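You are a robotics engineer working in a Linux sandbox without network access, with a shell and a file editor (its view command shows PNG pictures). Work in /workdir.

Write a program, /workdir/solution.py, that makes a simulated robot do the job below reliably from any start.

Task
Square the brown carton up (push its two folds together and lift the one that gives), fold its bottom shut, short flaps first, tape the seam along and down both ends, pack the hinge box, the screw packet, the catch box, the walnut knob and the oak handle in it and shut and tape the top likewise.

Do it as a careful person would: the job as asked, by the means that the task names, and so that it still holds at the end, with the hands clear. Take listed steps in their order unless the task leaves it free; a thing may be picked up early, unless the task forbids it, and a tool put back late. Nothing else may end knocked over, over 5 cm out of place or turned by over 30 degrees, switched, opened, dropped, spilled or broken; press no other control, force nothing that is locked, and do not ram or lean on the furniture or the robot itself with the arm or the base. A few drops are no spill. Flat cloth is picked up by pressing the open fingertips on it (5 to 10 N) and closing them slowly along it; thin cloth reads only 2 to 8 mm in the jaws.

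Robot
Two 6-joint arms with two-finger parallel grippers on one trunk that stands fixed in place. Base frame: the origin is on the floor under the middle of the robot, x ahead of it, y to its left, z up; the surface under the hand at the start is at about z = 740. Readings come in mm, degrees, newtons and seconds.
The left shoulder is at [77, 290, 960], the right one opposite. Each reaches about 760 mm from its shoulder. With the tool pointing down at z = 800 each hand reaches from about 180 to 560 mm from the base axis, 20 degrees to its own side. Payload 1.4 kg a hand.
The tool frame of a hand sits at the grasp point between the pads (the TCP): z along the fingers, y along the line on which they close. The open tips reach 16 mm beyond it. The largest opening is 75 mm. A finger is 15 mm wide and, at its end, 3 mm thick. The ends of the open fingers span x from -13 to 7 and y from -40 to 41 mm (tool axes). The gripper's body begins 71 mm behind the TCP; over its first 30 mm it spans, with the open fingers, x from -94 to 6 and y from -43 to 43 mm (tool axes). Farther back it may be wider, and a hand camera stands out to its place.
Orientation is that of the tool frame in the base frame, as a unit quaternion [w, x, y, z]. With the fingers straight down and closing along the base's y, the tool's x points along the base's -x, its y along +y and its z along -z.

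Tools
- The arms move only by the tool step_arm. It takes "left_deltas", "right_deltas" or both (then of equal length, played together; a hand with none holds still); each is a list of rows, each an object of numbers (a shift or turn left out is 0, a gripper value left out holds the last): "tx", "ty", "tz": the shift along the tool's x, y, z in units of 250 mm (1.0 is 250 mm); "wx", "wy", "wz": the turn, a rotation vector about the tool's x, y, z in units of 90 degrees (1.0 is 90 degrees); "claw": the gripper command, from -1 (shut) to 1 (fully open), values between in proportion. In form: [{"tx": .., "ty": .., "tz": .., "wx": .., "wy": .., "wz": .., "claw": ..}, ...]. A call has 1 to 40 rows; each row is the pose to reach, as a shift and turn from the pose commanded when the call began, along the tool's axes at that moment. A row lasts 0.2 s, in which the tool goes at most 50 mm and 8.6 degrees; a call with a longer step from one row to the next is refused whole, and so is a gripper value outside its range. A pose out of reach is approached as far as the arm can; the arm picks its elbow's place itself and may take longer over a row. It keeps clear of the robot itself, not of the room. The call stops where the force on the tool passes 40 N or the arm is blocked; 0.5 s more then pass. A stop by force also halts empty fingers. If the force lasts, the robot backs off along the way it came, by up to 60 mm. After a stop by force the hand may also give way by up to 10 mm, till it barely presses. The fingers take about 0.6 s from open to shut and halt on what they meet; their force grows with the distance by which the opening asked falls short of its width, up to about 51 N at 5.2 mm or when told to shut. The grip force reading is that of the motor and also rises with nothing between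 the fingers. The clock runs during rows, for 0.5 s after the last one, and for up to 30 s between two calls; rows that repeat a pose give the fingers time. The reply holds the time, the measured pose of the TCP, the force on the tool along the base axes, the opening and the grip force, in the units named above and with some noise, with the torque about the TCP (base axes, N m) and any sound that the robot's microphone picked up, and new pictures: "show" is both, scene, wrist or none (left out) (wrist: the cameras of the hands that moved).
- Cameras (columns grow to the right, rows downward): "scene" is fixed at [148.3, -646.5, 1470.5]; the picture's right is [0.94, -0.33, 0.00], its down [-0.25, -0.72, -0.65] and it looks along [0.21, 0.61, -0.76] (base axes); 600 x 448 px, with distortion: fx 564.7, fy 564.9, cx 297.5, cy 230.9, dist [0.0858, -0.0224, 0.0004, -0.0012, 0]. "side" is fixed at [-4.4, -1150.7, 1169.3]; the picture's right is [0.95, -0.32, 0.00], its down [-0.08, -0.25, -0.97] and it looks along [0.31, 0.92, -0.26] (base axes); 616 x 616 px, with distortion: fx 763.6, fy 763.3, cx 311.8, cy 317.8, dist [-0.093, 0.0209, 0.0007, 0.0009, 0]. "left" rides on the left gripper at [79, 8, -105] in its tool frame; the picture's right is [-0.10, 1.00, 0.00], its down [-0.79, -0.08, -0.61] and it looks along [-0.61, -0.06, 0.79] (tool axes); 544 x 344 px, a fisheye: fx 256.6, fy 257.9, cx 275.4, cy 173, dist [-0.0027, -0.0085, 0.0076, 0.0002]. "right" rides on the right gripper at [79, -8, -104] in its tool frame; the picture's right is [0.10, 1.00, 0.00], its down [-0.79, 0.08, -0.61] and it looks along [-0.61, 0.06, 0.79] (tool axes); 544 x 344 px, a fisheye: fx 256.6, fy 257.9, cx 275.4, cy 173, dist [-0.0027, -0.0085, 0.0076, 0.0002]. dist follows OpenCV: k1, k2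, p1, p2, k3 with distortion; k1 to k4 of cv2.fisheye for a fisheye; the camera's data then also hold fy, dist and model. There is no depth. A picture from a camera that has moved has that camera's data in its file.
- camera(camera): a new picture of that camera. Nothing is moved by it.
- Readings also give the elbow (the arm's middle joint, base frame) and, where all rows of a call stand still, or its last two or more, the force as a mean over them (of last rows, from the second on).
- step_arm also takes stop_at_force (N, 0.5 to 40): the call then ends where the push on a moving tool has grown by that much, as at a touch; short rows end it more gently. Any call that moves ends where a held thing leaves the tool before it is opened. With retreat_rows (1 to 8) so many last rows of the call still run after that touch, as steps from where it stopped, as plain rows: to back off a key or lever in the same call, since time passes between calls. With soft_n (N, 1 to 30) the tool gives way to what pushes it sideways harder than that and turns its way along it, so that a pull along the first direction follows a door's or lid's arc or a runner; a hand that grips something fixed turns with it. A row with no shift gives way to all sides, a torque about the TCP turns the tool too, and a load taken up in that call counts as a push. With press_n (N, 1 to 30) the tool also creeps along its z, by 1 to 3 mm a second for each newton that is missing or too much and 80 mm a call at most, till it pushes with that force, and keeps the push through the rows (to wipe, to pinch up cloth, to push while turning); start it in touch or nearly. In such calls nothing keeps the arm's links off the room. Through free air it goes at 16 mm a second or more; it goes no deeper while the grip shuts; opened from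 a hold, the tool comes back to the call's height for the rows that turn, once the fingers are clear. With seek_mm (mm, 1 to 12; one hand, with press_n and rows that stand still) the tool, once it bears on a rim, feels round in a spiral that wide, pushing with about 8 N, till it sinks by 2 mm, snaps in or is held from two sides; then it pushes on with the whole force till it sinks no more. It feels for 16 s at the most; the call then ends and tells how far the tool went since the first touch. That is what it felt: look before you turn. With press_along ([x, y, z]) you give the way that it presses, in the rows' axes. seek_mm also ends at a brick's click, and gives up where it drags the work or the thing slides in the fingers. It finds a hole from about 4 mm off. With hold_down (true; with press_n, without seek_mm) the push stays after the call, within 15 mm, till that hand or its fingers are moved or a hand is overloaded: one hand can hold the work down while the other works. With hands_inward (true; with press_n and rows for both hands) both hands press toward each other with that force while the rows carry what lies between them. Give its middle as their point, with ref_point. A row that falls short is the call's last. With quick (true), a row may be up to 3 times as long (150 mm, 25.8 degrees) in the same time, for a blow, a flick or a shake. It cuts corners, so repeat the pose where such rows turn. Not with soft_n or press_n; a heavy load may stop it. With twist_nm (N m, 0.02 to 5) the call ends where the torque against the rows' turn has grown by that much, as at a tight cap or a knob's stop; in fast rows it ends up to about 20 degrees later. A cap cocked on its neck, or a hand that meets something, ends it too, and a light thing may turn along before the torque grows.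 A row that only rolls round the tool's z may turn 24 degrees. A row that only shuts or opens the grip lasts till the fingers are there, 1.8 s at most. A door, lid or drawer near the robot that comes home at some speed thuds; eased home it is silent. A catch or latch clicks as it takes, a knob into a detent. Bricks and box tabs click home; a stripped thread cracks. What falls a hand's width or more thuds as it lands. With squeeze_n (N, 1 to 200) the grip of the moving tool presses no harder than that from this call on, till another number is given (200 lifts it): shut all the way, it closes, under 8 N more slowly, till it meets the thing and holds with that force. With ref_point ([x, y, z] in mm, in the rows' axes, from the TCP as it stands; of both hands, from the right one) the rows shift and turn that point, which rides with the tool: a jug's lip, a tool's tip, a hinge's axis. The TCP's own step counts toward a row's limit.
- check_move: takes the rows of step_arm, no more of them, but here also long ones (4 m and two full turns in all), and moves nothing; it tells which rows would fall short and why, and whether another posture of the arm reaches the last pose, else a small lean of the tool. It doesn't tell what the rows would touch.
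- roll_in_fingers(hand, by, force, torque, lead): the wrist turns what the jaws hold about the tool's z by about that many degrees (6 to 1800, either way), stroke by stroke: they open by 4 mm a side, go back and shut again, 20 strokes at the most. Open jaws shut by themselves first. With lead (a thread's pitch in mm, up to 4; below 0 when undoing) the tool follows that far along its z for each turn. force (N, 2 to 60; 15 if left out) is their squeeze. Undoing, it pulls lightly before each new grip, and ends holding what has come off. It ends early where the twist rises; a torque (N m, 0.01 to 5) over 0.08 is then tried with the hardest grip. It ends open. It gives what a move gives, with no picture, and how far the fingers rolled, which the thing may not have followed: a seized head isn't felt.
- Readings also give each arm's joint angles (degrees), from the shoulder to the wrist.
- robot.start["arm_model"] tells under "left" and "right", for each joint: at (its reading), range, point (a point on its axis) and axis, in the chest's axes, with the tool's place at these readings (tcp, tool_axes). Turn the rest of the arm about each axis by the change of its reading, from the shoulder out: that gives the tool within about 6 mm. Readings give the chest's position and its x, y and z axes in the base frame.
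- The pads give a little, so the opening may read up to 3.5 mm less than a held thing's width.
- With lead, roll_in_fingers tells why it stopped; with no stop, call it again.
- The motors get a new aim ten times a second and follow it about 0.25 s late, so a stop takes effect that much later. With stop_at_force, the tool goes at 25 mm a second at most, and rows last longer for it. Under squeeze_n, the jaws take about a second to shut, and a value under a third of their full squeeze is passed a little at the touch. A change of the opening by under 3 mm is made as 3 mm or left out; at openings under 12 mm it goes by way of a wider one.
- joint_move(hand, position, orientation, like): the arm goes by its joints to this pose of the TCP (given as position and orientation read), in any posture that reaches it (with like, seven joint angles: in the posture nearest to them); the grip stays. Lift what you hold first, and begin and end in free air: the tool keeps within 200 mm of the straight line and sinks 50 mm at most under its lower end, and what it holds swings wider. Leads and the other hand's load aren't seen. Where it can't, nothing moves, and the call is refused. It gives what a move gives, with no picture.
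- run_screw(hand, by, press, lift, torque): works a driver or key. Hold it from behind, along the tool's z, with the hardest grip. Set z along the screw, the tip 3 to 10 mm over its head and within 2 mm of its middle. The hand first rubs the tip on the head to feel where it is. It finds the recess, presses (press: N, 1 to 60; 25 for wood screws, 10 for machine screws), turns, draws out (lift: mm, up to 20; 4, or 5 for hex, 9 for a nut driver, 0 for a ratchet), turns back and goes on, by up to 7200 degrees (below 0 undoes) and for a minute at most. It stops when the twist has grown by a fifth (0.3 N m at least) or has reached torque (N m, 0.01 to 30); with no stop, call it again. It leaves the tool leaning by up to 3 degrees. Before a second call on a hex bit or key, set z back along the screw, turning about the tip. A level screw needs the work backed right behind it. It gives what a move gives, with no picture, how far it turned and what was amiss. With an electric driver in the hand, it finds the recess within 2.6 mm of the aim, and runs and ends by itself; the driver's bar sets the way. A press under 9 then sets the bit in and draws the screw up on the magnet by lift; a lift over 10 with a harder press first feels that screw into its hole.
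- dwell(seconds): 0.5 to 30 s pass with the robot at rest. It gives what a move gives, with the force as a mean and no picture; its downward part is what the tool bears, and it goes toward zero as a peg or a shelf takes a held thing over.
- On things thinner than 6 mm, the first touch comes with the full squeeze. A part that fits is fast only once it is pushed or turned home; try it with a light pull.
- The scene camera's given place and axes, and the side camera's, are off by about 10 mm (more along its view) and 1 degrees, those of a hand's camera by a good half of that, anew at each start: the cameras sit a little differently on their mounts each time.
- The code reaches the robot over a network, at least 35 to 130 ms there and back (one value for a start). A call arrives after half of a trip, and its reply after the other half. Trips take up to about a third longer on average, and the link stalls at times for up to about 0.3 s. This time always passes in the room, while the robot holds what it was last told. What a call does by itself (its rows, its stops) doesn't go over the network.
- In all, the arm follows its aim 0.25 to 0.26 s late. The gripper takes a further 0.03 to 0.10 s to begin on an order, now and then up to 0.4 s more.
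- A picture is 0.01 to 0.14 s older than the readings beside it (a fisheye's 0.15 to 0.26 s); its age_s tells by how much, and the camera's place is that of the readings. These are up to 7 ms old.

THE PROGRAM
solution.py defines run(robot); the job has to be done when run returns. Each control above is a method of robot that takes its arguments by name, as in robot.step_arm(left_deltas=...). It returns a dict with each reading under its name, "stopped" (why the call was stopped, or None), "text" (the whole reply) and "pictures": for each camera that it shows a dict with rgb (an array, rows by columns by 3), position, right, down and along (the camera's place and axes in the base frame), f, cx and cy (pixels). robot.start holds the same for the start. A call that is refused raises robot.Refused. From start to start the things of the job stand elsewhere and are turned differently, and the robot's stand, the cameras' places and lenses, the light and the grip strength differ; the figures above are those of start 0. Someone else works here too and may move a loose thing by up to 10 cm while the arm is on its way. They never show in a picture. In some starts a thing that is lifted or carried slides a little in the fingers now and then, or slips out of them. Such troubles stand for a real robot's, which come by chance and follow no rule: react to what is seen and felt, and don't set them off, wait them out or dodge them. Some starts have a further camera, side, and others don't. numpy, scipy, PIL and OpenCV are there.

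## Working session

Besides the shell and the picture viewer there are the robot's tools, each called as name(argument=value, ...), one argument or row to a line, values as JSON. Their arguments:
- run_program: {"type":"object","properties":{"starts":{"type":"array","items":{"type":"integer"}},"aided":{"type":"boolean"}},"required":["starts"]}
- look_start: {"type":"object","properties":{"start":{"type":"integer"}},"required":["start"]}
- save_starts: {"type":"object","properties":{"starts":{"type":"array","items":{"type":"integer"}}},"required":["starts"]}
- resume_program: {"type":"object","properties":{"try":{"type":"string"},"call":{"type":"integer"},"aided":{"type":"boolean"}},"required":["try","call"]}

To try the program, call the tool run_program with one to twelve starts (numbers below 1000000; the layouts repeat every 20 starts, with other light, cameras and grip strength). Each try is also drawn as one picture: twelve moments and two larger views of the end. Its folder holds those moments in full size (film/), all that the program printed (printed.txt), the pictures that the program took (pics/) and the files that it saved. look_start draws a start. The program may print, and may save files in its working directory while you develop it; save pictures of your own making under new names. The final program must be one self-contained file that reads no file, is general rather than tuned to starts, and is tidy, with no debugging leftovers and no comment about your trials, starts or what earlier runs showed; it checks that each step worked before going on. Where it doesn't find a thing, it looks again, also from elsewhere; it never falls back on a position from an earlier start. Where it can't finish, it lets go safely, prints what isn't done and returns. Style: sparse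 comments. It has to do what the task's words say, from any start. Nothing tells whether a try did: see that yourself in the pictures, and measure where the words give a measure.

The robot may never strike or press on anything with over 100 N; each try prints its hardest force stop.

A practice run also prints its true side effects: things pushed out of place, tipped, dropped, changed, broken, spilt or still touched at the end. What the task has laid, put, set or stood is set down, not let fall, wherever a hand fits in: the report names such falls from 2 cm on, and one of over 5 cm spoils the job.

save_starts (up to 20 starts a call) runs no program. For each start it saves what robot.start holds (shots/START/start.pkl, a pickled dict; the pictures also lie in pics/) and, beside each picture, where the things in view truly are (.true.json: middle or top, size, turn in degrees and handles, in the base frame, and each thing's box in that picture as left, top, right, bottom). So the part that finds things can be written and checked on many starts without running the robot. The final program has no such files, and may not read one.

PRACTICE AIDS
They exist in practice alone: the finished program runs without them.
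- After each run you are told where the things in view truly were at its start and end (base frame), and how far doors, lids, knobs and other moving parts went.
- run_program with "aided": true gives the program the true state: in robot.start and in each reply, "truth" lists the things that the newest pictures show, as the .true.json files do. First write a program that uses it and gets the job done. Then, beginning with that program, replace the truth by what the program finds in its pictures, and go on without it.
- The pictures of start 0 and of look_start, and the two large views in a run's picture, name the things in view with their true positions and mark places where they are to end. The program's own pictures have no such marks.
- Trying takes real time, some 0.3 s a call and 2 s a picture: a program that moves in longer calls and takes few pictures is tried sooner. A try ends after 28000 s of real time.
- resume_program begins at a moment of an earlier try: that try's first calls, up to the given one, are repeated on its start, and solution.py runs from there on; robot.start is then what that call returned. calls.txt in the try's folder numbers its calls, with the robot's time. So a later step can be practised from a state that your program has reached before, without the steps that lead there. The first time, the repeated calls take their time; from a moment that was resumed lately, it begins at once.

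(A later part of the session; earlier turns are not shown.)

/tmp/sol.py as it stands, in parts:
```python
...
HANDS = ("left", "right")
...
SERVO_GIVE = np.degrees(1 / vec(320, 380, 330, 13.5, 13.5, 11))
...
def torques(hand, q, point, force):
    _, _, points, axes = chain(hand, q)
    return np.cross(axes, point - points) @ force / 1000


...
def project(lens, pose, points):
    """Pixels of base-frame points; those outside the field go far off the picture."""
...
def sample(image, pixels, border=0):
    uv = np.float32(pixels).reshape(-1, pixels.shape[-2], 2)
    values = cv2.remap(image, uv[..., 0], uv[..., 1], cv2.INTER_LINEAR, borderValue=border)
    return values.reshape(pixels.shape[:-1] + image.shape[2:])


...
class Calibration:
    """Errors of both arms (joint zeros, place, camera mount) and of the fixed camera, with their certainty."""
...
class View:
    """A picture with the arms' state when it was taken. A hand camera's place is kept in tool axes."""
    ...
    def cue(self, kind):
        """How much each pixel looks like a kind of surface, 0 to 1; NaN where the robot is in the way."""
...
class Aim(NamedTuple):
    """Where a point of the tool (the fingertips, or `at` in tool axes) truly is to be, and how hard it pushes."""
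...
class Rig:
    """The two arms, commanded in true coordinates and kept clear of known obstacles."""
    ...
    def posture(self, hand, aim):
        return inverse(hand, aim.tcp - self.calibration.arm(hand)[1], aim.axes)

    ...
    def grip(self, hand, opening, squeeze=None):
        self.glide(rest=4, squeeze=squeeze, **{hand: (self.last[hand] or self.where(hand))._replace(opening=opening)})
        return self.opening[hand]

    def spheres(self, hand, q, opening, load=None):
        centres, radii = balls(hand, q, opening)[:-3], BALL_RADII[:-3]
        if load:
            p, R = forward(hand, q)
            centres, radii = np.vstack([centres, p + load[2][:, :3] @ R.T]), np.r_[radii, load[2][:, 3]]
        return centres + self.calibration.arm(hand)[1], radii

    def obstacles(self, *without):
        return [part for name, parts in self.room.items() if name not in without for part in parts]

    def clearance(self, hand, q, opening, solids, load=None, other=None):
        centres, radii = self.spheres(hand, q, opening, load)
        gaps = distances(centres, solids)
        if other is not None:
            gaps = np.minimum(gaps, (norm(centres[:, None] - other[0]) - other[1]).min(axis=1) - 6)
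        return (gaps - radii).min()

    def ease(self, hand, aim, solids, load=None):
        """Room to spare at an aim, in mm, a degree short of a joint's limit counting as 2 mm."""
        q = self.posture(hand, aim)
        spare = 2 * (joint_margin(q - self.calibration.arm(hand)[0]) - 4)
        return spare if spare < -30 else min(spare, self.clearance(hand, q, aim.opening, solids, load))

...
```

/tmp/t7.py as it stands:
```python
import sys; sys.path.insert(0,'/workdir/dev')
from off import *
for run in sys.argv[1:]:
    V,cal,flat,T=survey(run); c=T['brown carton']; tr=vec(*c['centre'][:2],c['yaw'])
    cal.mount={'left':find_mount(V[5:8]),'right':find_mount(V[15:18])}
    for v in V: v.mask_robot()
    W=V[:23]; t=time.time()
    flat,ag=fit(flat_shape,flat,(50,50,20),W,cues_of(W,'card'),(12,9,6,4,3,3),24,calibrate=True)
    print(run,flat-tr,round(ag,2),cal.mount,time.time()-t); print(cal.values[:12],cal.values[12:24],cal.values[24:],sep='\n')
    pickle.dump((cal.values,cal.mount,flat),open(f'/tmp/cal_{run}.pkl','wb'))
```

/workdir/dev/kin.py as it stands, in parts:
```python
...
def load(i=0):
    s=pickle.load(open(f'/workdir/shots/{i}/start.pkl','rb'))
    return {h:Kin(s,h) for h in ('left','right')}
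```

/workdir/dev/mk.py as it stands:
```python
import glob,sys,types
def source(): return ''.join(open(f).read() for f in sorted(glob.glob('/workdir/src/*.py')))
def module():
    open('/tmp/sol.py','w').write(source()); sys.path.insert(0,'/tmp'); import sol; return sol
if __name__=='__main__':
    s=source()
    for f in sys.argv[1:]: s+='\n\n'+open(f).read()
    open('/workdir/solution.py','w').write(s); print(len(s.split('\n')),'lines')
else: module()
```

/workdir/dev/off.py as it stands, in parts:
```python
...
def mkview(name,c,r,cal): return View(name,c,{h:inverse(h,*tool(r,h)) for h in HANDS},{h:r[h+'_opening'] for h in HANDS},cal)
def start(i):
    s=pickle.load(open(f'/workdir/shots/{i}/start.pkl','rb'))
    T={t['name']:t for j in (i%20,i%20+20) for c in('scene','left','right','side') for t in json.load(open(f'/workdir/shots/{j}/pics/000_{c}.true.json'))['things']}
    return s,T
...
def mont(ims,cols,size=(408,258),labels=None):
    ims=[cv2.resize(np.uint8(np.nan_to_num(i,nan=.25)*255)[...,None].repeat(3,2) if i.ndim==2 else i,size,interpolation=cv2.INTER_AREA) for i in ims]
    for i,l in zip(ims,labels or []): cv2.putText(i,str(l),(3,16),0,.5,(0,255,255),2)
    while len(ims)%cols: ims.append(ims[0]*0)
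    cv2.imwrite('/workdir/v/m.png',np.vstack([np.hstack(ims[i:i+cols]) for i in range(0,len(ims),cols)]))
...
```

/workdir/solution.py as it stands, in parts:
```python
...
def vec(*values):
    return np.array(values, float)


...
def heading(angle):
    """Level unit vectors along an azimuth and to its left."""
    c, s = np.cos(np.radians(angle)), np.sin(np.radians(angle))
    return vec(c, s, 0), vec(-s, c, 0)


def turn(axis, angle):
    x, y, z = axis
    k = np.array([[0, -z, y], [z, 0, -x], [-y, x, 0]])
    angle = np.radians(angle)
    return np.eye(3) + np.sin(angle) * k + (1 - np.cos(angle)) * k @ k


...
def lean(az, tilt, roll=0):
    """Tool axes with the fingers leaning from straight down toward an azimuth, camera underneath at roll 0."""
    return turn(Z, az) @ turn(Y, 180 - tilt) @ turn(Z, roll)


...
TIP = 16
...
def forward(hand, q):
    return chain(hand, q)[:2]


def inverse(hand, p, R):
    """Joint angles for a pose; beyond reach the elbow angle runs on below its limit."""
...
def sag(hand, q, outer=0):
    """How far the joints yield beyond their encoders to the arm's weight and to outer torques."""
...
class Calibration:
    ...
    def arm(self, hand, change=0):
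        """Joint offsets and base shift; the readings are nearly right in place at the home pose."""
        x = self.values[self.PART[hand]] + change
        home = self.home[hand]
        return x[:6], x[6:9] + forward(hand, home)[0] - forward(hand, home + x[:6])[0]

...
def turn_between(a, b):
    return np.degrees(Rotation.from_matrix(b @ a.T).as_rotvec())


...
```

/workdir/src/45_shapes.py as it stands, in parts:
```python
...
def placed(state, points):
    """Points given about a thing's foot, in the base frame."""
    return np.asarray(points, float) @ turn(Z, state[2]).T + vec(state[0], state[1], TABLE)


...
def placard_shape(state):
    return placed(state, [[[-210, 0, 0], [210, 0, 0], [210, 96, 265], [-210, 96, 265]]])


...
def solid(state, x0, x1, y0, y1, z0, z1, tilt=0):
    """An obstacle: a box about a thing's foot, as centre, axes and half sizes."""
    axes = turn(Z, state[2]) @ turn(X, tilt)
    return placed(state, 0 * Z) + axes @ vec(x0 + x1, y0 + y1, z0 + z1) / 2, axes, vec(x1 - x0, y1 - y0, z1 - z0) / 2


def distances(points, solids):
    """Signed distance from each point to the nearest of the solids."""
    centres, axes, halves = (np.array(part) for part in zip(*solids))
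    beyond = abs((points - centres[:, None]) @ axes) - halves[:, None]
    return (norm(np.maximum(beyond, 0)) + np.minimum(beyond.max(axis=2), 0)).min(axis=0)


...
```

```bash
cd /workdir && cat >> dev/off.py <<'E'
import glob,sol
def LOG(*a): print(*[f'{x:.2f}' if isinstance(x,(float,np.floating)) else x for x in a])
sol.LOG=LOG; sol.PEEK=lambda *a,**k:None
def view(run,n,cal=None):
    name,L,j,o,values,mount,T,fresh=pickle.load(open(glob.glob(f'/workdir/runs/{run}/views/{n:03d}_*.pkl')[0],'rb'))
    L['rgb']=cv2.imdecode(L['jpg'],1)
    if cal is None: cal=Calibration(); cal.values=values; cal.mount=mount
    v=View(name,L,j,o,cal); v.T=T; v.fresh=fresh; v.q=j; v.n=n; return v
def numbers(run): return sorted({int(f.split('/')[-1][:3]) for f in glob.glob(f'/workdir/runs/{run}/views/*.pkl')})
E
cat > /tmp/t9.py <<'E'
import sys; sys.path.insert(0,'/workdir/dev')
from off import *
ims=[]
for run,n,k in (('065_start6',47,'warm'),('065_start6',49,'warm'),('065_start8',48,'white'),('065_start3',46,'walnut')):
    v=view(run,n); ims+=[v.lens['rgb'][...,::-1].copy(),v.cue(k)]
mont(ims,4,(350,222))
for run in ('065_start4','065_start10'):
    n=numbers(run)[-1]; print(view(run,n).q)
E
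python3 /tmp/t9.py; ls runs/065_start4/film | tail -3
```

```text
{'left': array([-10.1,  -8.2, 107.7,  76. ,   0.3,   2. ]), 'right': array([ 20.1, -53. , 157.6,  43.3,  -5. , -78.4])}
{'left': array([ -9.9,  -7.9, 107.6,  75.7,  -0.7,  -1. ]), 'right': array([  44.8,   22.3,  116.8,   53.2,  -22.5, -104.4])}
09_66s.png
10_73s.png
11_73s.png
```

View /workdir/v/m.png

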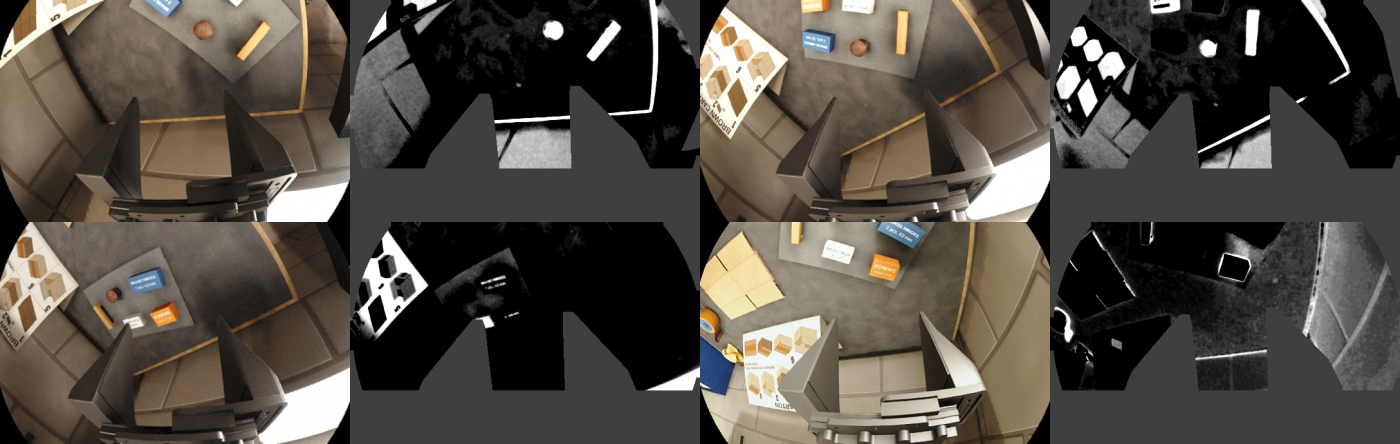

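```bash
cd /workdir && python3 /tmp/t7.py 064_start1 | head -1 && cat > /tmp/t10.py <<'E'
import sys; sys.path.insert(0,'/workdir/dev')
from off import *
cal=Calibration(); cal.values,cal.mount,flat=pickle.load(open('/tmp/cal_064_start1.pkl','rb'))
def err(name,h,tip,R,psi,at=TIP*Z):
    q=inverse(h,tip-R@at,R); o,s=cal.arm(h); p,R2=forward(h,q+o+sag(h,q)); p=p+s+R2@at
    p=vec(423,-116,0)+turn(Z,-93-flat[2])@(p-vec(*flat[:2],0))
    print(f'{name:10s}',h[0],(p-tip)@turn(Z,psi),'rot',turn_between(R,R2)@turn(Z,psi),'q',q.round())
C=vec(423,-116,740); u,v=heading(-93)
err('sq','left',C-95*u,lean(-93,42,-90),-93); err('sq','right',C+222*u,lean(87,42,90),-93); err('sq90','right',C+92*u+130*Z,lean(87,42,90),-93); err('sq140','right',C+10*u+70*Z,lean(87,20,90),-93)
R=lambda k,y: turn(Z,y)@turn(Y,-k)@turn(X,-35)@lean(0,0,90)
err('pinch','left',C-105*v+132*Z-20*u,R(55,-3),-93,0*Z)
psi=-45; a,l=heading(psi); W=vec(430,-110,740)
err('set','left',W+66*l-20*a+207*Z,R(0,45),psi,0*Z)
for rim in (162,98):
    C=W+rim*Z
    err('short','left',C-70*a,turn(np.cross(a,Z),25)@lean(45,10),psi); err('short','right',C+70*a,lean(45,17),psi)
    err('long','left',C+25*l,lean(psi-50,58),psi); err('long','right',C-25*l,lean(psi+90,58),psi)
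    err('straddle','left',C-62*a,lean(psi,45),psi)
    RG=lean(0,16,180); PG=vec(-55,-17.5,-6)
    for uu,z,e in ((108,-50,90),(50,15,72),(-75,10,36),(-108,-52,18),(-108,-52,60)):
        t=-a; ee=np.radians(e); x=-np.cos(ee)*t-np.sin(ee)*Z; y=-np.sin(ee)*t+np.cos(ee)*Z; M=np.c_[x,y,np.cross(x,y)]
        err(f'gun{e}','right',C+uu*a+z*Z,M@RG,psi,RG.T@(vec(138,-50,0)-PG))
err('grasp','right',vec(438,-567,769)+turn(Z,22)@PG,turn(Z,22)@RG,22,0*Z)
err('pack','left',vec(406,-69,776),lean(45,12),psi,0*Z)
E
python3 /tmp/t10.py; grep -h -E "^(box|touch)" runs/04[89]/printed.txt runs/05[159]/printed.txt runs/060/printed.txt | head; for r in 048 049 051 055 059 060; do sed -n '/^def run/,$p' runs/$r/solution.py | grep -v "^def\|Bot(" | cut -c1-220 | head -6; done
```

```text
064_start1 [-1.2 -0.3  0.2] 0.97 {'left': array([ 2.1,  0.6, -0.2]), 'right': array([-2.7,  2.3,  9.6])} 0.7686238288879395
sq         l [ 0.4 -0.3 -6.4] rot [ 2.9  1.8 -2.3] q [-26.  57.  85.  19. -38. -29.]
sq         r [ 7.8 -1.5 -5.6] rot [ 3.8 -1.7  1.6] q [-23.  58.  84.  55.  39. -26.]
sq90       r [ 4.1 -1.1 -2.5] rot [ 4.1 -0.8  1.5] q [-5. 34. 93. 54. 42. -2.]
sq140      r [ 0.2 -0.4  0.3] rot [3.4 0.3 1.6] q [15. 38. 92. 43. 19. 19.]
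pinch      l [0.9 1.  3.7] rot [ 2.6  3.1 -0.5] q [-68.  25. 131. -35.  22.  56.]
set        l [ 2.4  1.2 -1.8] rot [ 3.4  0.6 -2.2] q [-40.  37.  67.  41.  -3.   4.]
short      l [-0.3 -0.7 -2. ] rot [ 3.   0.9 -2.8] q [-47.  24.  94.  37.  11. -92.]
short      r [-0.6  0.8  3.3] rot [ 2.2 -2.1  1.6] q [ 18.  32.  76.  56.   8. -26.]
long       l [ 5.3  0.1 -4.6] rot [ 3.4 -1.6 -1. ] q [-33.  40.  79.  24. -48.  45.]
long       r [-2.2 -3.3 10.2] rot [ 2.2 -2.7  0.6] q [ 17.  -3. 142. -14.  23. -16.]
straddle   l [ 1.5  2.  -0.6] rot [ 3.8  0.4 -1.6] q [-49.  19. 107.   9.   3.  -3.]
gun90      r [ 8.4 -1.2  7.3] rot [ 1.6 -3.3  0.2] q [ -1.   8. 110.  -5.  44. -16.]
gun72      r [ 3.7  0.2 13. ] rot [ 2.1 -2.5  0.2] q [ 19. -13. 118.   2.  20. -24.]
gun36      r [-8.3 -3.8 10.1] rot [1.9 0.  0.3] q [ 77.  -5. 133. -25. -44. -46.]
gun18      r [-9.5 -7.   7.3] rot [1.6 0.5 0.1] q [ 88.  28. 134. -63. -58. -65.]
gun60      r [-6.3  0.2 11.9] rot [ 2.2 -0.5  0.3] q [ 65. -12. 137. -19. -27. -24.]
short      l [-0.8 -0.7 -1.7] rot [ 3.   0.9 -2.8] q [-47.  29. 102.  24.  11. -92.]
short      r [-0.5  0.8  3.3] rot [ 2.2 -2.1  1.6] q [ 18.  35.  86.  43.   8. -26.]
long       l [ 4.7 -0.  -4.4] rot [ 3.4 -1.6 -1. ] q [-33.  45.  85.  12. -48.  45.]
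long       r [-1.9 -2.7 10.5] rot [ 2.2 -2.7  0.6] q [ 17.  10. 149. -33.  23. -16.]
straddle   l [ 1.1  2.  -0.3] rot [ 3.8  0.4 -1.6] q [-49.  26. 113.  -4.   3.  -3.]
gun90      r [ 8.6 -1.   7.4] rot [ 1.6 -3.3  0.2] q [ -1.  13. 119. -19.  44. -16.]
gun72      r [ 3.8  0.4 13.1] rot [ 2.1 -2.5  0.2] q [ 19. -11. 131. -13.  20. -24.]
gun36      r [-8.5 -3.4 10.3] rot [2.  0.  0.3] q [ 77.   4. 142. -42. -44. -46.]
gun18      r [-9.8 -6.7  7.2] rot [1.6 0.5 0.1] q [ 88.  42. 134. -77. -58. -65.]
gun60      r [-6.4  0.7 12.1] rot [ 2.3 -0.5  0.3] q [ 65.  -4. 146. -37. -27. -24.]
grasp      r [-9.7 -6.5  2.5] rot [-3.3 -0.1  1.7] q [-53.  48.  94.  35.  15. 105.]
pack       l [-0.1 -1.4 -1.8] rot [ 1.6  0.9 -3.7] q [-46.  65.  51.  65.  12. -91.]grep: runs/04[89]/printed.txt: No such file or directory
grep: runs/05[159]/printed.txt: No such file or directory
grep: runs/060/printed.txt: No such file or directory
sed: can't read runs/048/solution.py: No such file or directory
sed: can't read runs/049/solution.py: No such file or directory
sed: can't read runs/051/solution.py: No such file or directory
sed: can't read runs/055/solution.py: No such file or directory
sed: can't read runs/059/solution.py: No such file or directory
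sed: can't read runs/060/solution.py: No such file or directory
```

```bash
cd /workdir && cat > src/70_moves.py <<'E'


# ---------------------------------------------------------------- hand poses about the standing box

class Box(NamedTuple):
    """The box standing with an open end up. Its length runs from the left hand's end to the right hand's."""

    x: float
    y: float
    yaw: float
    rim: float

    def at(self, along, across, up):
        return placed(self, vec(along, across, self.rim + up))

    def way(self, along, across, up):
        return turn(Z, self.yaw) @ vec(along, across, up)


SIDE = {"left": 1, "right": -1}


def short_aim(box, hand, inside, up, opening=75, inward=0, down=0, across=0):
    """The leading finger `inside` mm in from the hand's end wall, the jaws closing along the box."""
    side = SIDE[hand]
    R = turn(box.way(0, 1, 0), -25) @ lean(box.yaw + 90, 10) if hand == "left" else lean(box.yaw + 90, 17)
    middle = box.at(side * (inside - 92.5), across - 16, up - 4) + side * opening / 2 * R[:, 1]
    return Aim(middle, R, opening, box.way(side * inward, 0, -down))


def long_aim(box, hand, across, up, inward=0, down=0):
    side = SIDE[hand]
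    R, opening = (lean(box.yaw - 50, 58), 0) if hand == "left" else (lean(box.yaw + 90, 58), 75)
    return Aim(box.at(0, side * across, up), R, opening, box.way(0, -side * inward, -down))


def hold_aim(box, along, across, up, down=0, swing=0, opening=0):
    """The left fingertips on the shut flaps, the hand swung away from the gun's side."""
    return Aim(box.at(along, across, up), lean(box.yaw - swing, 45 + swing / 3.7), opening, -down * Z)


class GunGrip(NamedTuple):
    """The tool's place and axes about the lying gun's foot."""

    point: np.ndarray
    axes: np.ndarray

    def local(self, points):
        return (points - self.point) @ self.axes

    def aim(self, state, up=0, opening=60):
        return Aim(placed(state, self.point + up * Z), turn(Z, state[2]) @ self.axes, opening, at=0 * Z)

    @property
    def load(self):
        return 4.5, self.local(vec(20, 0, 29)), np.c_[self.local(GUN_BALLS[:, :3]), GUN_BALLS[:, 3]]


GUN_BALLS = np.array([[-135, -17, 29, 20], [-100, -17, 29, 20], [30, 12, 29, 54], [90, -30, 29, 30], [128, -42, 29, 29]])
ROLLER = vec(138, -50, 29)
WORK_GRIP = GunGrip(vec(-60, -17, 25), lean(0, 16, 180))


def gun_aim(box, grip, along, up, rise, push=0, down=0, across=0):
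    """The gun's roller at a place on the seam, its handle raised by `rise` degrees from the way it tapes."""
    gun = turn(Z, box.yaw) @ turn(Y, rise) @ turn(X, 90)
    return Aim(box.at(along, across, up), gun @ grip.axes, 0, box.way(push, 0, -down), grip.local(ROLLER))
E
cat > /tmp/map.py <<'E'
import sys; sys.path.insert(0,'/workdir/dev')
from off import *
class Rb: pass
s,T=start(1); r=Rb(); r.start=s; rig=Rig(r); so=rig.obstacles()
def groups(b,G=WORK_GRIP):
    return dict(
     S=[(h,short_aim(b,h,*w)) for h in HANDS for w in ((-35,52,20),(38,-36),(11,-36,17))],
     L=[(h,long_aim(b,h,*w)) for h in HANDS for w in ((90,52),(23,6))],
     H=[('left',hold_aim(b,-62,0,5,0,0,40)),('left',hold_aim(b,40,5,4,0,48))],
     G=[('right',gun_aim(b,G,*w)) for w in ((130,-45,90),(50,15,72),(-40,14,48),(-75,14,36),(-108,-15,18),(-108,-45,18),(-108,-45,60),(-130,-45,55))])
if __name__=='__main__':
  for rim in (162,98):
    print('rim',rim,'   y=',list(range(-300,60,40)))
    for x in range(340,600,40):
        o=f'{x} '
        for psi in (-25,-40,-55,-70):
            for y in range(-300,60,40):
                e={k:min(rig.ease(h,a,so) for h,a in v) for k,v in groups(Box(x,y,psi,rim)).items()}; k=min(e,key=e.get)
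                o+=f'{min(e[k],99):2.0f}{k} ' if e[k]>0 else f'  {k.lower()} '
            o+='|'
        print(o)
E
python3 /tmp/map.py
```

```text
rim 162    y= [-300, -260, -220, -180, -140, -100, -60, -20, 20]
340   g   s   s   s   s   s   s   g   g |  s   s   s   g   g   g   g   g   g |  h   g   g   g   g   g 10G 13G 12G |  l   l   l   l   l   l   l   l   g |
380   g   s   s   s   s   s   g   g   g |  h   s   s   g   g   g   g   g  4G |  h   l   l 20G 20G 24G 26G 26L 10L |  l   l   l   l   l   l   l   l   l |
420   s   s   s   s   s   s   s   s   s |  h   h  3S  8S 14S 19G 15G 10S   s |  l   l   l   l   l   l  7L   l   l |  l   l   l   l   l   l   l   l   l |
460   g   s   s   s   s   s   s   s   s |  h   h   h   s   s   s   s   s   s |  l   l   l   l   l   l   l   l   l |  l   l   l   l   l   l   l   l   l |
500   s   s   s   s   s   s   s   s   s |  h   h   h   s   s   s   s   s   s |  l   l   l   l   l   l   l   l   l |  l   l   l   l   l   l   l   l   l |
540   s   s   s   s   s   s   s   s   s |  h   h   h   s   s   s   s   s   s |  l   l   l   l   l   l   l   l   l |  l   l   l   l   l   l   l   l   l |
580   s   s   s   s   s   s   s   s   s |  h   h   h   s   s   s   s   s   s |  l   l   l   l   l   l   l   l   l |  l   l   l   l   l   l   l   l   l |
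rim 98    y= [-300, -260, -220, -180, -140, -100, -60, -20, 20]
340   g   s   s   s   s   s   s   g   g |  s   s   s   g   g   g   g   g   g |  h   g   g   g   g   g   g   g   g |  l   l   l   l   g   g   g   g   g |
380   g   s   g   g   s   s   g   g   g |  g   g   g   g   g   g   g   g   g |  h   h   g   g   g   g   g   g   g |  l   l   l   l   l   l   l   l   g |
420   s   g   g   g   g   g   s   g   s |  g   g   g   g   g   g   g   g   g |  h   l   l   l   g   g   g   g   g |  l   l   l   l   l   l   l   l   l |
460   g   g   g   g   g   g   s   s   s |  h   h   g   g   g   g   g   g   s |  h   l   l   l   l   l   l   l   l |  l   l   l   l   l   l   l   l   l |
500   g   g   g   g   s   s   s   s   s |  h   h   h   h   s   s   s   s   s |  l   l   l   l   l   l   l   l   l |  l   l   l   l   l   l   l   l   l |
540   g   g   s   s   s   s   s   s   s |  h   h   h   s   s   s   s   s   s |  l   l   l   l   l   l   l   l   l |  l   l   l   l   l   l   l   l   l |
580   s   s   s   s   s   s   s   s   s |  h   h   h   s   s   s   s   s   s |  l   l   l   l   l   l   l   l   l |  l   l   l   l   l   l   l   l   l |
```

```bash
cd /workdir && cat > /tmp/map2.py <<'E'
import sys; sys.path.insert(0,'/tmp')
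from map import *
ys=range(-260,60,40)
for tilt in (16,0,-15,-28):
    G=GunGrip(vec(-55,-17,25),lean(0,tilt,180)); print('tilt',tilt,list(ys))
    for x in range(340,540,40):
        o=f'{x} '
        for psi in (-25,-40,-55,-70):
            for y in ys:
                e=[rig.ease(h,a,so,G.load) for h,a in groups(Box(x,y,psi,98),G)['G']]; k=int(np.argmin(e))
                o+=f'{e[k]:2.0f}{"ABCDEFGH"[k]} ' if e[k]>0 else f'  {"abcdefgh"[k]} '
            o+='|'
        print(o)
for tilt in (16,-15):
  G=GunGrip(vec(-55,-17,25),lean(0,tilt,180))
  for h,a in groups(Box(400,-100,-50,98),G)['G']:
    q=rig.posture(h,a); c,r=rig.spheres(h,q,22); g=distances(c,so)-r; print(q.round(),g.argmin(),g.min().round(),c[g.argmin()].round())
E
python3 /tmp/map2.py
```

```text
tilt 16 [-260, -220, -180, -140, -100, -60, -20, 20]
340   f   f   f   f   f   f   e   f |  f   f   e   e   e   e   e   f |  f   f   f   f   f   f   f   f |  f   f   f   f   f   f   f   e |
380   d   f   f   f   f   e   f   f |  f   f   f   f   f   f   e   f |  f   f   f   f   f   f   f   f |  f   f   f   f   f   f   f   f |
420   f   f   f   f   f   f   f   f |  f   f   f   f   f   f   f   f |  f   f   f   f   f   f   f   f |10F 11F 13F 14F 15F 16F 17F   f |
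460   f   e   f   f   f   f   f   f |  f   f   f   f   f   f   f   f |  f  2F  5F  5F  6F  6F  6F  7F | 7F  8F  9F 11F 12F 13F 14F   f |
500   f   f   f   f   f   f   f   f |  f   f   f   f  2F  2F  2F  2F |  f  3F  3F  4F  4F  5F  5F  5F |15F 18F 20F 22F 24F 25F 10F   f |
tilt 0 [-260, -220, -180, -140, -100, -60, -20, 20]
340   a   f   f   f   f   f   f   e |  f   f   f   f   f   f   e   e |  f   f   f   f   f   f   f   f |  f   f   f   f   f   f   f   f |
380   f   f   f   f   f   f   f   f |  f   f   f   f   f   f   f   f |  f   f   f   f   f   f   f   f |  f   f   f   f   f   f   f   f |
420   f   f   f   f   f   f   f   f |  f   f   f   f   f   f   f   f |  f   f   f   f   f   f   f   f |  f   f   f   f   f   f   f   f |
460   f   f   f   f   f   f   f   f |  f   f   f   f   f   f   f   f |  f   f   f   f   f   f   f   f |  f   f   f   f   f   f   f   f |
500   f   f   f   f   f   f   f   f |  f   f   f   f   f   f   f   f |  f   f   f   f   f   f   f   f |  f   f   f   f   f  1F  3F  4F |
tilt -15 [-260, -220, -180, -140, -100, -60, -20, 20]
340   b   f   h   f   f   f   f   f |  h   h   g   f   f   f   g   f |  g   g   g   a   a   a   a   f |  g   a   a   a   a   a   a   a |
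380   f   f   f   f   f   f   f   f |  f   h   f   f   f   f   f   f |  f   f   f   f   a   f   f   f |  f   a   a   a   a   a   a   f |
420   f   f   f   f   f   f   f   f |  f   f   f   f   f   f   f   f |  f   f   f   f   g   f   f   f |  f   f   a   f   f   f   f   f |
460   f   f   f   f   f   f   f   f |  f   f   f   f   f   f   f   f |  f   f   f   f   f   f   f   f |  f   f   f   f   f   f   f   f |
500   h   f   f   f   f   f   f   f |  f   f   f   f   f   f   f   f |  f   f   f   f   f   f   f   f |  f   f   g   a   a   a   a   a |
tilt -28 [-260, -220, -180, -140, -100, -60, -20, 20]
340   b   d   g   f   g   g   g   g |  f   h   h   g   g   g   a   a |  f   g   g   a   a   a   a   a |  g   a   a   a   a   a   a   a |
380   b   f   f   f   h   g   g   g |  h   f   g   g   g   g   g   a |  h   g   g   g   a   a   a   a |  g   a   a   a   a   a   a   a |
420   b   f   d   f   f   h   g   g |  d   h   h   g   g   g   g   g |  g   g   g   g   a   a   a   a |  g   g   a   a   a   a   a   a |
460   c   c   f   f   f   h   g   g |  f   f   h   g   g   g   g   g |  g   g   g   g   g   a   a   f |  g   g   a   a   a   a   a   a |
500   c   g   f   f   h   h   h   g |  f   f   h   g   g   g   g   g |  g   g   g   g   g   g   a   a |  g   g   a   a   a   a   a   a |
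[ -3.   5. 127. -21.  41. -14.] 17 182.0 [ 407. -307.  939.]
[ 26. -19. 136. -12.   8. -21.] 26 177.0 [  40. -310. 1085.]
[ 69.  -7. 139. -27. -39. -33.] 17 114.0 [229. -96. 982.]
[ 82.   9. 134. -36. -54. -42.] 20 67.0 [  98.  -46. 1064.]
[ 91.  37. 124. -60. -66. -62.] 17 16.0 [150.  -1. 899.]
[ 91.  43. 124. -65. -66. -62.] 17 -14.0 [150.  -1. 869.]
[ 72.  -1. 141. -32. -39. -20.] 17 61.0 [204. -66. 936.]
[ 79.   6. 136. -33. -47. -22.] 17 49.0 [182. -40. 931.]
[  -6.   29.  141. -101.   44.   15.] 20 115.0 [ 307. -326.  959.]
[ 18.  -2. 158. -81.  25. -12.] 20 115.0 [ 218. -247. 1026.]
[ 60.   4. 160. -86.  -9. -45.] 20 85.0 [ 142. -160. 1003.]
[ 73.  17. 155. -91. -21. -58.] 20 62.0 [ 115. -116.  980.]
[  84.   42.  143. -100.  -30.  -75.] 20 -11.0 [ 83. -66. 907.]
[  84.   50.  141. -106.  -30.  -75.] 20 -41.0 [ 83. -66. 877.]
[  67.   22.  159. -105.  -18.  -35.] 20 41.0 [ 130. -139.  959.]
[  74.   26.  154. -104.  -24.  -42.] 20 34.0 [ 114. -114.  952.]
```

```bash
cd /workdir && cat > /tmp/map3.py <<'E'
import sys; sys.path.insert(0,'/tmp')
from map import *
ys=range(-220,70,40)
def pair(la,ra,load):
    o=rig.spheres('right',rig.posture('right',ra),22,load); q=rig.posture('left',la)
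    return min(rig.ease('left',la,so),rig.clearance('left',q,la.opening,so,other=o))
def score(b,G,e0=18,dz=-45):
    g=[gun_aim(b,G,*w) for w in ((130,-45,90),(50,15,72),(-75,14,36),(-108,-15,e0),(-108,dz,e0),(-108,dz,60))]
    return dict(G=min(rig.ease('right',a,so,G.load) for a in g),
      H=max(min(pair(Aim(b.at(40,5,4),lean(b.yaw-s,t),0),a,G.load) for a in g[2:]) for s in (25,35,48,60) for t in (45,58)),
      T=max(pair(Aim(b.at(-62,0,4),lean(b.yaw+s,t),40),g[1],G.load) for s in (0,) for t in (45,55)),
      L=min(max(min(rig.ease('left',Aim(b.at(0,c,z),lean(b.yaw-s,58),0),so) for c,z in ((90,52),(23,6))) for s in (25,35,50)),
            max(min(rig.ease('right',Aim(b.at(0,-c,z),lean(b.yaw+90,t),75),so) for c,z in ((90,52),(23,6))) for t in (45,58))),
      S=min(rig.ease(h,a,so) for h,a in groups(b)['S']))
if __name__=='__main__':
  for rim,tilt in ((98,16),(98,25),(162,25)):
    G=GunGrip(vec(-55,-17,25),lean(0,tilt,180)); print(rim,'tilt',tilt,list(ys))
    for x in range(340,520,30):
        o=f'{x} '
        for psi in (-45,-55,-65,-75):
            for y in ys:
                e=score(Box(x,y,psi,rim),G); k=min(e,key=e.get)
                o+=f'{min(e[k],99):2.0f}{k} ' if e[k]>0 else f'  {k.lower()} '
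            o+='|'
        print(o)
E
python3 /tmp/map3.py
```

```text
98 tilt 16 [-220, -180, -140, -100, -60, -20, 20, 60]
340   g   g   g   g   g   g   g   g |  g   g   g   g   g   g   g   h |  g   g   g   g   g   h   h   g |  h   h   h   h   h   h   g   g |
370   g   g   g   g   g   g   g   g |  g   g   g   g   g   g   g   h |  h   h   g   g   h   h   h   g |  h   h   h   h   h   h   g   g |
400   g   g   g   g   g   g   g   g |  g   g   g   g   g   g   h   h |  h   h   h   h   h   h   h   g |  h   h   h   h   h   h   g   g |
430   g   g   g   g   g   g   g   g |  h   h   h   h   g   h   h   h |  h   h   h   h   h   h   h   g |  l   h   h   h   h   h   g   g |
460   g   g   g   g   g   g   g   s |  h   h   h   h   h   h   h   h |  l   h   h   h   h   h   h   g |  l   l   l   h   h   h   g   g |
490   h   h  3G   h   s   s   s   s |  h   h   h   h   h   h   h   h |  l   l   h   h   h   h   h   g |  l   l   l   l   l   l   g   g |
98 tilt 25 [-220, -180, -140, -100, -60, -20, 20, 60]
340   g   g   g   g   g   g   g   h |  g   g   g   g   g   g   h   g |  h   g   g   g   h   g   g   g |  h   h   h   g   g   g   g   g |
370   g   g   g   g   g   g   g   h |  g   g   g   g   g   h   h   h |  h   h   h   h   h   h   g   g |  h   h   h   h   g   g   g   g |
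400   g   g   g   g   g   g   g   h |  g   g   g   g   g   h   h   h |  h   h   h   h   h   h   g   g |  h   h   h   h   g   g   g   g |
430   g   g   g   g   g   g   g   h |  h   h   h   h   h   h   h   h |  h   h   h   h   h   h   g   g |  l   l   h   h   h   g   g   g |
460   h   g   g   g   g   g   g   s |  h   h   h   h   h   h   h   h |  l   h   h   h   h   h   g   g |  l   l   l   h   h   g   g   g |
490   h   h  3H   h   s   s   s   s |  h   h   h   h   h   h   h   h |  l   l   h   h   h   h   g   g |  l   l   l   l   l   g   g   g |
162 tilt 25 [-220, -180, -140, -100, -60, -20, 20, 60]
340   g   g   g   g   g   g   g   h |  g   g  3G  6H   h   h   h   g |  h   h   h   h   h   g   g   g |  h   h   h   g   g   g   g   g |
370   g   g   g   g   g  8H   h   h | 8H  6H  1H   h   h   h   h   g |  h   h   h   h   h   g   g   g |  h   h   h   g   g   g   g   g |
400 11H 13H  9G  8H  8H   h   h   h |  h   h   h   h   h   h   h   h |  h   h   h   h   h   h   g   g |  l   h   h   h   g   g   g   g |
430   h  9H  8H  8H  5H   h   h   s |  h   h   h   h   h   h   h   h |  h   h   h   h   h   h   g   g |  l   l   h   h   g   g   g   g |
460   h   h  4S   h   s   s   s   s |  h   h   h   h   h   h   h   h |  l   l   h   h   h   h   g   g |  l   l   l   h   l   g   g   g |
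490   s   s   s   s   s   s   s   s |  l   h   h   h   h   h   s   s |  l   l   l   h   h   h   g   g |  l   l   l   l   l   g   g   g |
```

```bash
cd /workdir && cat > /tmp/map4.py <<'E'
import sys; sys.path.insert(0,'/tmp')
from map3 import *
G=GunGrip(vec(-55,-17,25),lean(0,22,180))
def kz(h,a):
    q=rig.posture(h,a); J=np.array([torques(h,q,a.point,e) for e in np.eye(3)]); C=J@np.diag(np.radians(SERVO_GIVE))@J.T*1000
    return round(C[2,2],1),round(np.linalg.inv(C)[2,2],1)
for b in (Box(430,-140,-57,98),Box(420,-60,-57,98),Box(400,-20,-57,98),Box(420,-100,-66,98),Box(490,-160,-45,98)):
    g=[gun_aim(b,G,*w) for w in ((-75,14,36),(-108,-15,18),(-108,-45,18),(-108,-45,60))]
    O=[rig.spheres('right',rig.posture('right',a),22,G.load) for a in g]; o=(np.vstack([x[0] for x in O]),np.concatenate([x[1] for x in O]))
    print(b,[round(rig.ease('right',a,so,G.load)) for a in g]); res=[]
    for s in range(0,70,10):
      for t in (25,35,45,58):
        for roll in (-90,-60,-30,0,30,60):
            a=Aim(b.at(35,35,2),lean(b.yaw-s,t,roll),0); q=rig.posture('left',a)
            c,r=rig.spheres('left',q,0); own=(distances(c,[solid(b,-95,95,-66,66,0,102)])-r)[[3,4,5,9,10,11,12,13,14,15,16,17]].min()
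            e=(rig.ease('left',a,so),rig.clearance('left',q,0,so,other=o),own); res.append((round(min(e)),s,t,roll,np.round(e).tolist(),kz('left',a)))
    for r in sorted(res)[::-1][:4]: print('  ',*r)
E
python3 /tmp/map4.py | sed 's/np.float64//g'
```

```text
Box(x=430, y=-140, yaw=-57, rim=98) [55, 23, -1, 37]
   -4 30 58 -30 [76.0, -4.0, 4.0] ((2.9), (0.8))
   -7 40 58 0 [63.0, -7.0, 32.0] ((2.8), (0.8))
   -9 40 58 30 [74.0, -9.0, 26.0] ((3.2), (0.9))
   -10 50 58 30 [48.0, -10.0, 28.0] ((2.8), (0.8))
Box(x=420, y=-60, yaw=-57, rim=98) [47, 21, -8, 37]
   -5 30 58 -30 [76.0, -5.0, 4.0] ((2.5), (0.9))
   -6 50 58 30 [31.0, -6.0, 28.0] ((2.5), (0.9))
   -6 40 58 0 [65.0, -6.0, 32.0] ((2.4), (0.9))
   -9 40 58 30 [66.0, -9.0, 26.0] ((2.7), (1.1))
Box(x=400, y=-20, yaw=-57, rim=98) [41, 19, -10, 37]
   -7 40 58 0 [62.0, -7.0, 32.0] ((2.2), (1.1))
   -7 30 58 -30 [72.0, -7.0, 4.0] ((2.3), (1.0))
   -12 40 58 30 [57.0, -12.0, 26.0] ((2.5), (1.2))
   -13 50 58 30 [20.0, -13.0, 28.0] ((2.3), (1.0))
Box(x=420, y=-100, yaw=-66, rim=98) [38, 16, 13, 37]
   -37 0 45 -90 [93.0, -37.0, 31.0] ((3.1), (1.1))
   -38 20 58 0 [82.0, -38.0, 9.0] ((3.0), (1.1))
   -38 10 58 -30 [92.0, -38.0, 7.0] ((3.1), (1.1))
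   -39 30 58 30 [73.0, -39.0, 26.0] ((3.0), (1.0))
Box(x=490, y=-160, yaw=-45, rim=98) [57, 30, 11, 37]
   14 40 58 0 [27.0, 14.0, 32.0] ((3.3), (0.8))
   4 30 58 -30 [43.0, 10.0, 4.0] ((3.5), (0.8))
   0 0 35 -90 [15.0, -0.0, 39.0] ((3.3), (0.9))
   -1 50 58 30 [14.0, -1.0, 28.0] ((3.3), (0.7))
```

```bash
cd /workdir && ls runs | sed -n '48,64p' | tr '\n' ' '; d=$(ls -d runs/055*); ls $d/pics | grep png | tr '\n' ' '; cut -c1-150 $d/printed.txt | tail -22; python3 - <<'E'
import cv2,glob,numpy as np
d=glob.glob('/workdir/runs/055*')[0]
f=sorted(glob.glob(d+'/pics/*_side.png'))[-4:]
ims=[cv2.resize(cv2.imread(x)[170:400,150:450],None,fx=2,fy=2,interpolation=cv2.INTER_CUBIC) for x in f]
cv2.imwrite('/workdir/v/m.png',np.vstack([np.hstack(ims[:2]),np.hstack(ims[2:])]))
E
```

```text
049_start1 050_start1 051_start1 052_start1 053_start1 054_start1 055_start1 056_start1 057_start1 058_start1 059_start1 060_start1 062_start2 062_start21 062_start5 062_start8 063_start8 ## call 129 gun back
box [405.8 -95.8 740. ] -41.0 []
squeezed L [-6.4  5.8  0.3] R [ 9.2 -6.8  1.9]    C [363.0, -149.0, 855.0] yaw-38.0 tilt90 
lifted L [-6.8  5.2 -1.5] R [ 6.  -5.9 -2. ]    C [362.0, -149.0, 880.0] yaw-38.0 tilt89 
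0 L [-5.7  3.6 -1. ] R [ 5.6 -5.  -0.4]    C [368.0, -140.0, 869.0] yaw-39.0 tilt83 
45 L [-7.   5.   1.4] R [ 4.7 -5.7 -0.4]    C [375.0, -137.0, 869.0] yaw-36.0 tilt83 
down L [-6.7  5.3  0.4] R [ 5.3 -4.1  3.2]    C [376.0, -136.0, 854.0] yaw-37.0 tilt90 
free L [-0.8 -1.  -1.1] R [-3.5  0.9  0.6]    C [374.0, -135.0, 854.0] yaw-38.0 tilt90 
## call 143 quarter
squeezed L [-5.3  5.6 -1.4] R [ 5.2 -5.9 -0.2]    C [377.0, -132.0, 860.0] yaw-40.0 tilt90 
lifted L [-4.4  3.9  0.1] R [ 5.1 -4.6 -0.5]    C [406.0, -105.0, 919.0] yaw-43.0 tilt122
0 L [-4.   4.  -1.6] R [ 7.5 -5.6  0.1]    C [402.0, -104.0, 918.0] yaw-45.0 tilt126
45 L [-5.3  5.2  2.3] R [ 8.7 -4.5  1.8]    C [391.0, -111.0, 914.0] yaw-38.0 tilt131
down L [-5.7  5.2  1.2] R [ 4.7 -4.8  1.1]    C [448.0, -45.0, 876.0] yaw-42.0 tilt180 
free L [-0.3  0.2  0.2] R [-2.   0.7  0.7]    C [449.0, -44.0, 875.0] yaw-42.0 tilt180 
## call 157 quarterls: cannot access 'runs/055_start1/pics': No such file or directory
Traceback (most recent call last):
  File "<stdin>", line 5, in <module>
ValueError: need at least one array to concatenate
```

View /workdir/v/m.png

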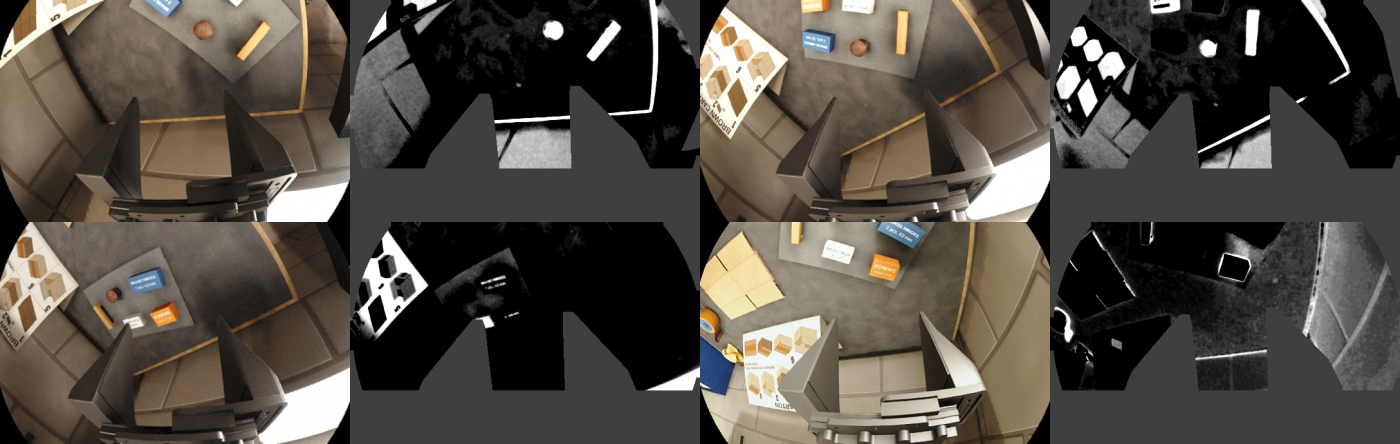

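```bash
cd /workdir && ls runs/060_start1/pics | grep png | tail -22 | tr '\n' ' '; cut -c1-130 runs/060_start1/printed.txt | tail -16; cat > /tmp/t11.py <<'E'
import sys; sys.path.insert(0,'/workdir/dev')
from off import *
old=pickle.load(open('/tmp/first.pkl','rb')); s,T=start(0); cal=Calibration(); cal.values=old[0][3]
v=mkview('scene',s['pictures']['scene'],s,cal); P=placard_shape(old[0][2])[0]
g=P[3]+np.linspace(0,1,700)[None,:,None]*(P[2]-P[3])+np.linspace(0,1,460)[:,None,None]*(P[0]-P[3])
ims=[sample(v.lens['rgb'][...,::-1],project(v.lens,v.pose,g))]
d='/workdir/runs/060_start1/pics/'
ims.append(cv2.imread(sorted(glob.glob(d+'*_left.png'))[-2]))
for x in sorted(glob.glob(d+'*_side.png'))[-2:]: ims.append(cv2.imread(x)[170:400,130:480])
mont(ims,2,(700,460))
E
python3 /tmp/t11.py
```

```text
257_scene.png 259_scene.png 261_scene.png 265_scene.png 267_scene.png 272_side.png 274_side.png 276_side.png 278_side.png 280_side.png 284_side.png 285_scene.png 294_side.png 298_side.png 299_right.png 300_left.png 302_side.png 304_side.png 306_side.png 307_left.png 310_side.png 314_side.png ## call 254 straddle
over L [-72.3   1.1  -1.2] [-2.6  3.2 20.9] R [130.6  -2.  -51.6] [-2.  -0.4 -4. ]    C [452.0, -20.0, 790.0] yaw-45.0 tilt90 bb
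## call 259 over
260 go r p[ 503.3 -159.7  976.4] e[ 12.6 -13.9  -6.4] er[-6.3 -5.  -2.5] F[ 5.4 -2.7 -4.2] o21.8 g50.3 q[  6   8 126 -22  51 -13] 
press L [-72.3   1.1  -1.2] [-2.8  2.8 22.1] R [ 97.2  -4.2 -53.9] [ 5.4 -2.7 -4.2]    C [452.0, -20.0, 790.0] yaw-45.0 tilt90 bb
262 go r p[ 499.  -156.1 1021. ] e[ 12.4 -15.1  -8.5] er[-6.  -4.6 -2.8] F[ 4.  -2.4 -6.3] o21.8 g50.0 q[  7   3 121 -13  53 -14] 
up L [-72.3   1.2  -1.2] [-2.   3.2 22.3] R [ 97.9  -4.1 -10.4] [ 4.  -2.4 -6.3]    C [452.0, -20.0, 790.0] yaw-45.0 tilt90 bb
264 go r p[ 417.9  -75.4 1036.8] e[16.7  3.3 28.9] er[ 0.4 -9.5  0.3] F[-0.2 -2.1  7.5] o21.8 g49.8 q[ 30 -13 133 -13  79 -21] hea
top L [-72.2   0.8  -1.2] [-1.4  3.1 21.3] R [36.4 -6.2  4.7] [-0.2 -2.1  7.5]    C [452.0, -20.0, 790.0] yaw-45.0 tilt90 bb
## call 266 top
268 go r p[255.8  91.3 984.2] e[  3.5 -10.1   3. ] er[-7.  -5.6 -0.6] F[ 0.1 -0.6  5.9] o21.8 g50.0 q[ 83  12 133 -42 138 -44] hea
end L [39.7 91.4 38.5] [ 0.5 -0.2  0.3] R [-84.8   5.6   4.3] [ 0.1 -0.6  5.9]    C [452.0, -20.0, 790.0] yaw-45.0 tilt90 bb
## call 270 hold
round L [42.3  8.6  3.8] [-0.3  1.2 15.9] R [-106.5   -7.2  -25.8] [-0.6 -0.1 -3.4]    C [452.0, -20.0, 790.0] yaw-45.0 tilt90 bb
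273 go r p[209.8 134.4 895.1] e[-13.2  23.3  14.3] er[10.6  5.4  6.7] F[-1.1 -1.9 -0.4] o21.8 g50.0 q[ 92  41 124 -64 152 -62] rig
ABORT
```

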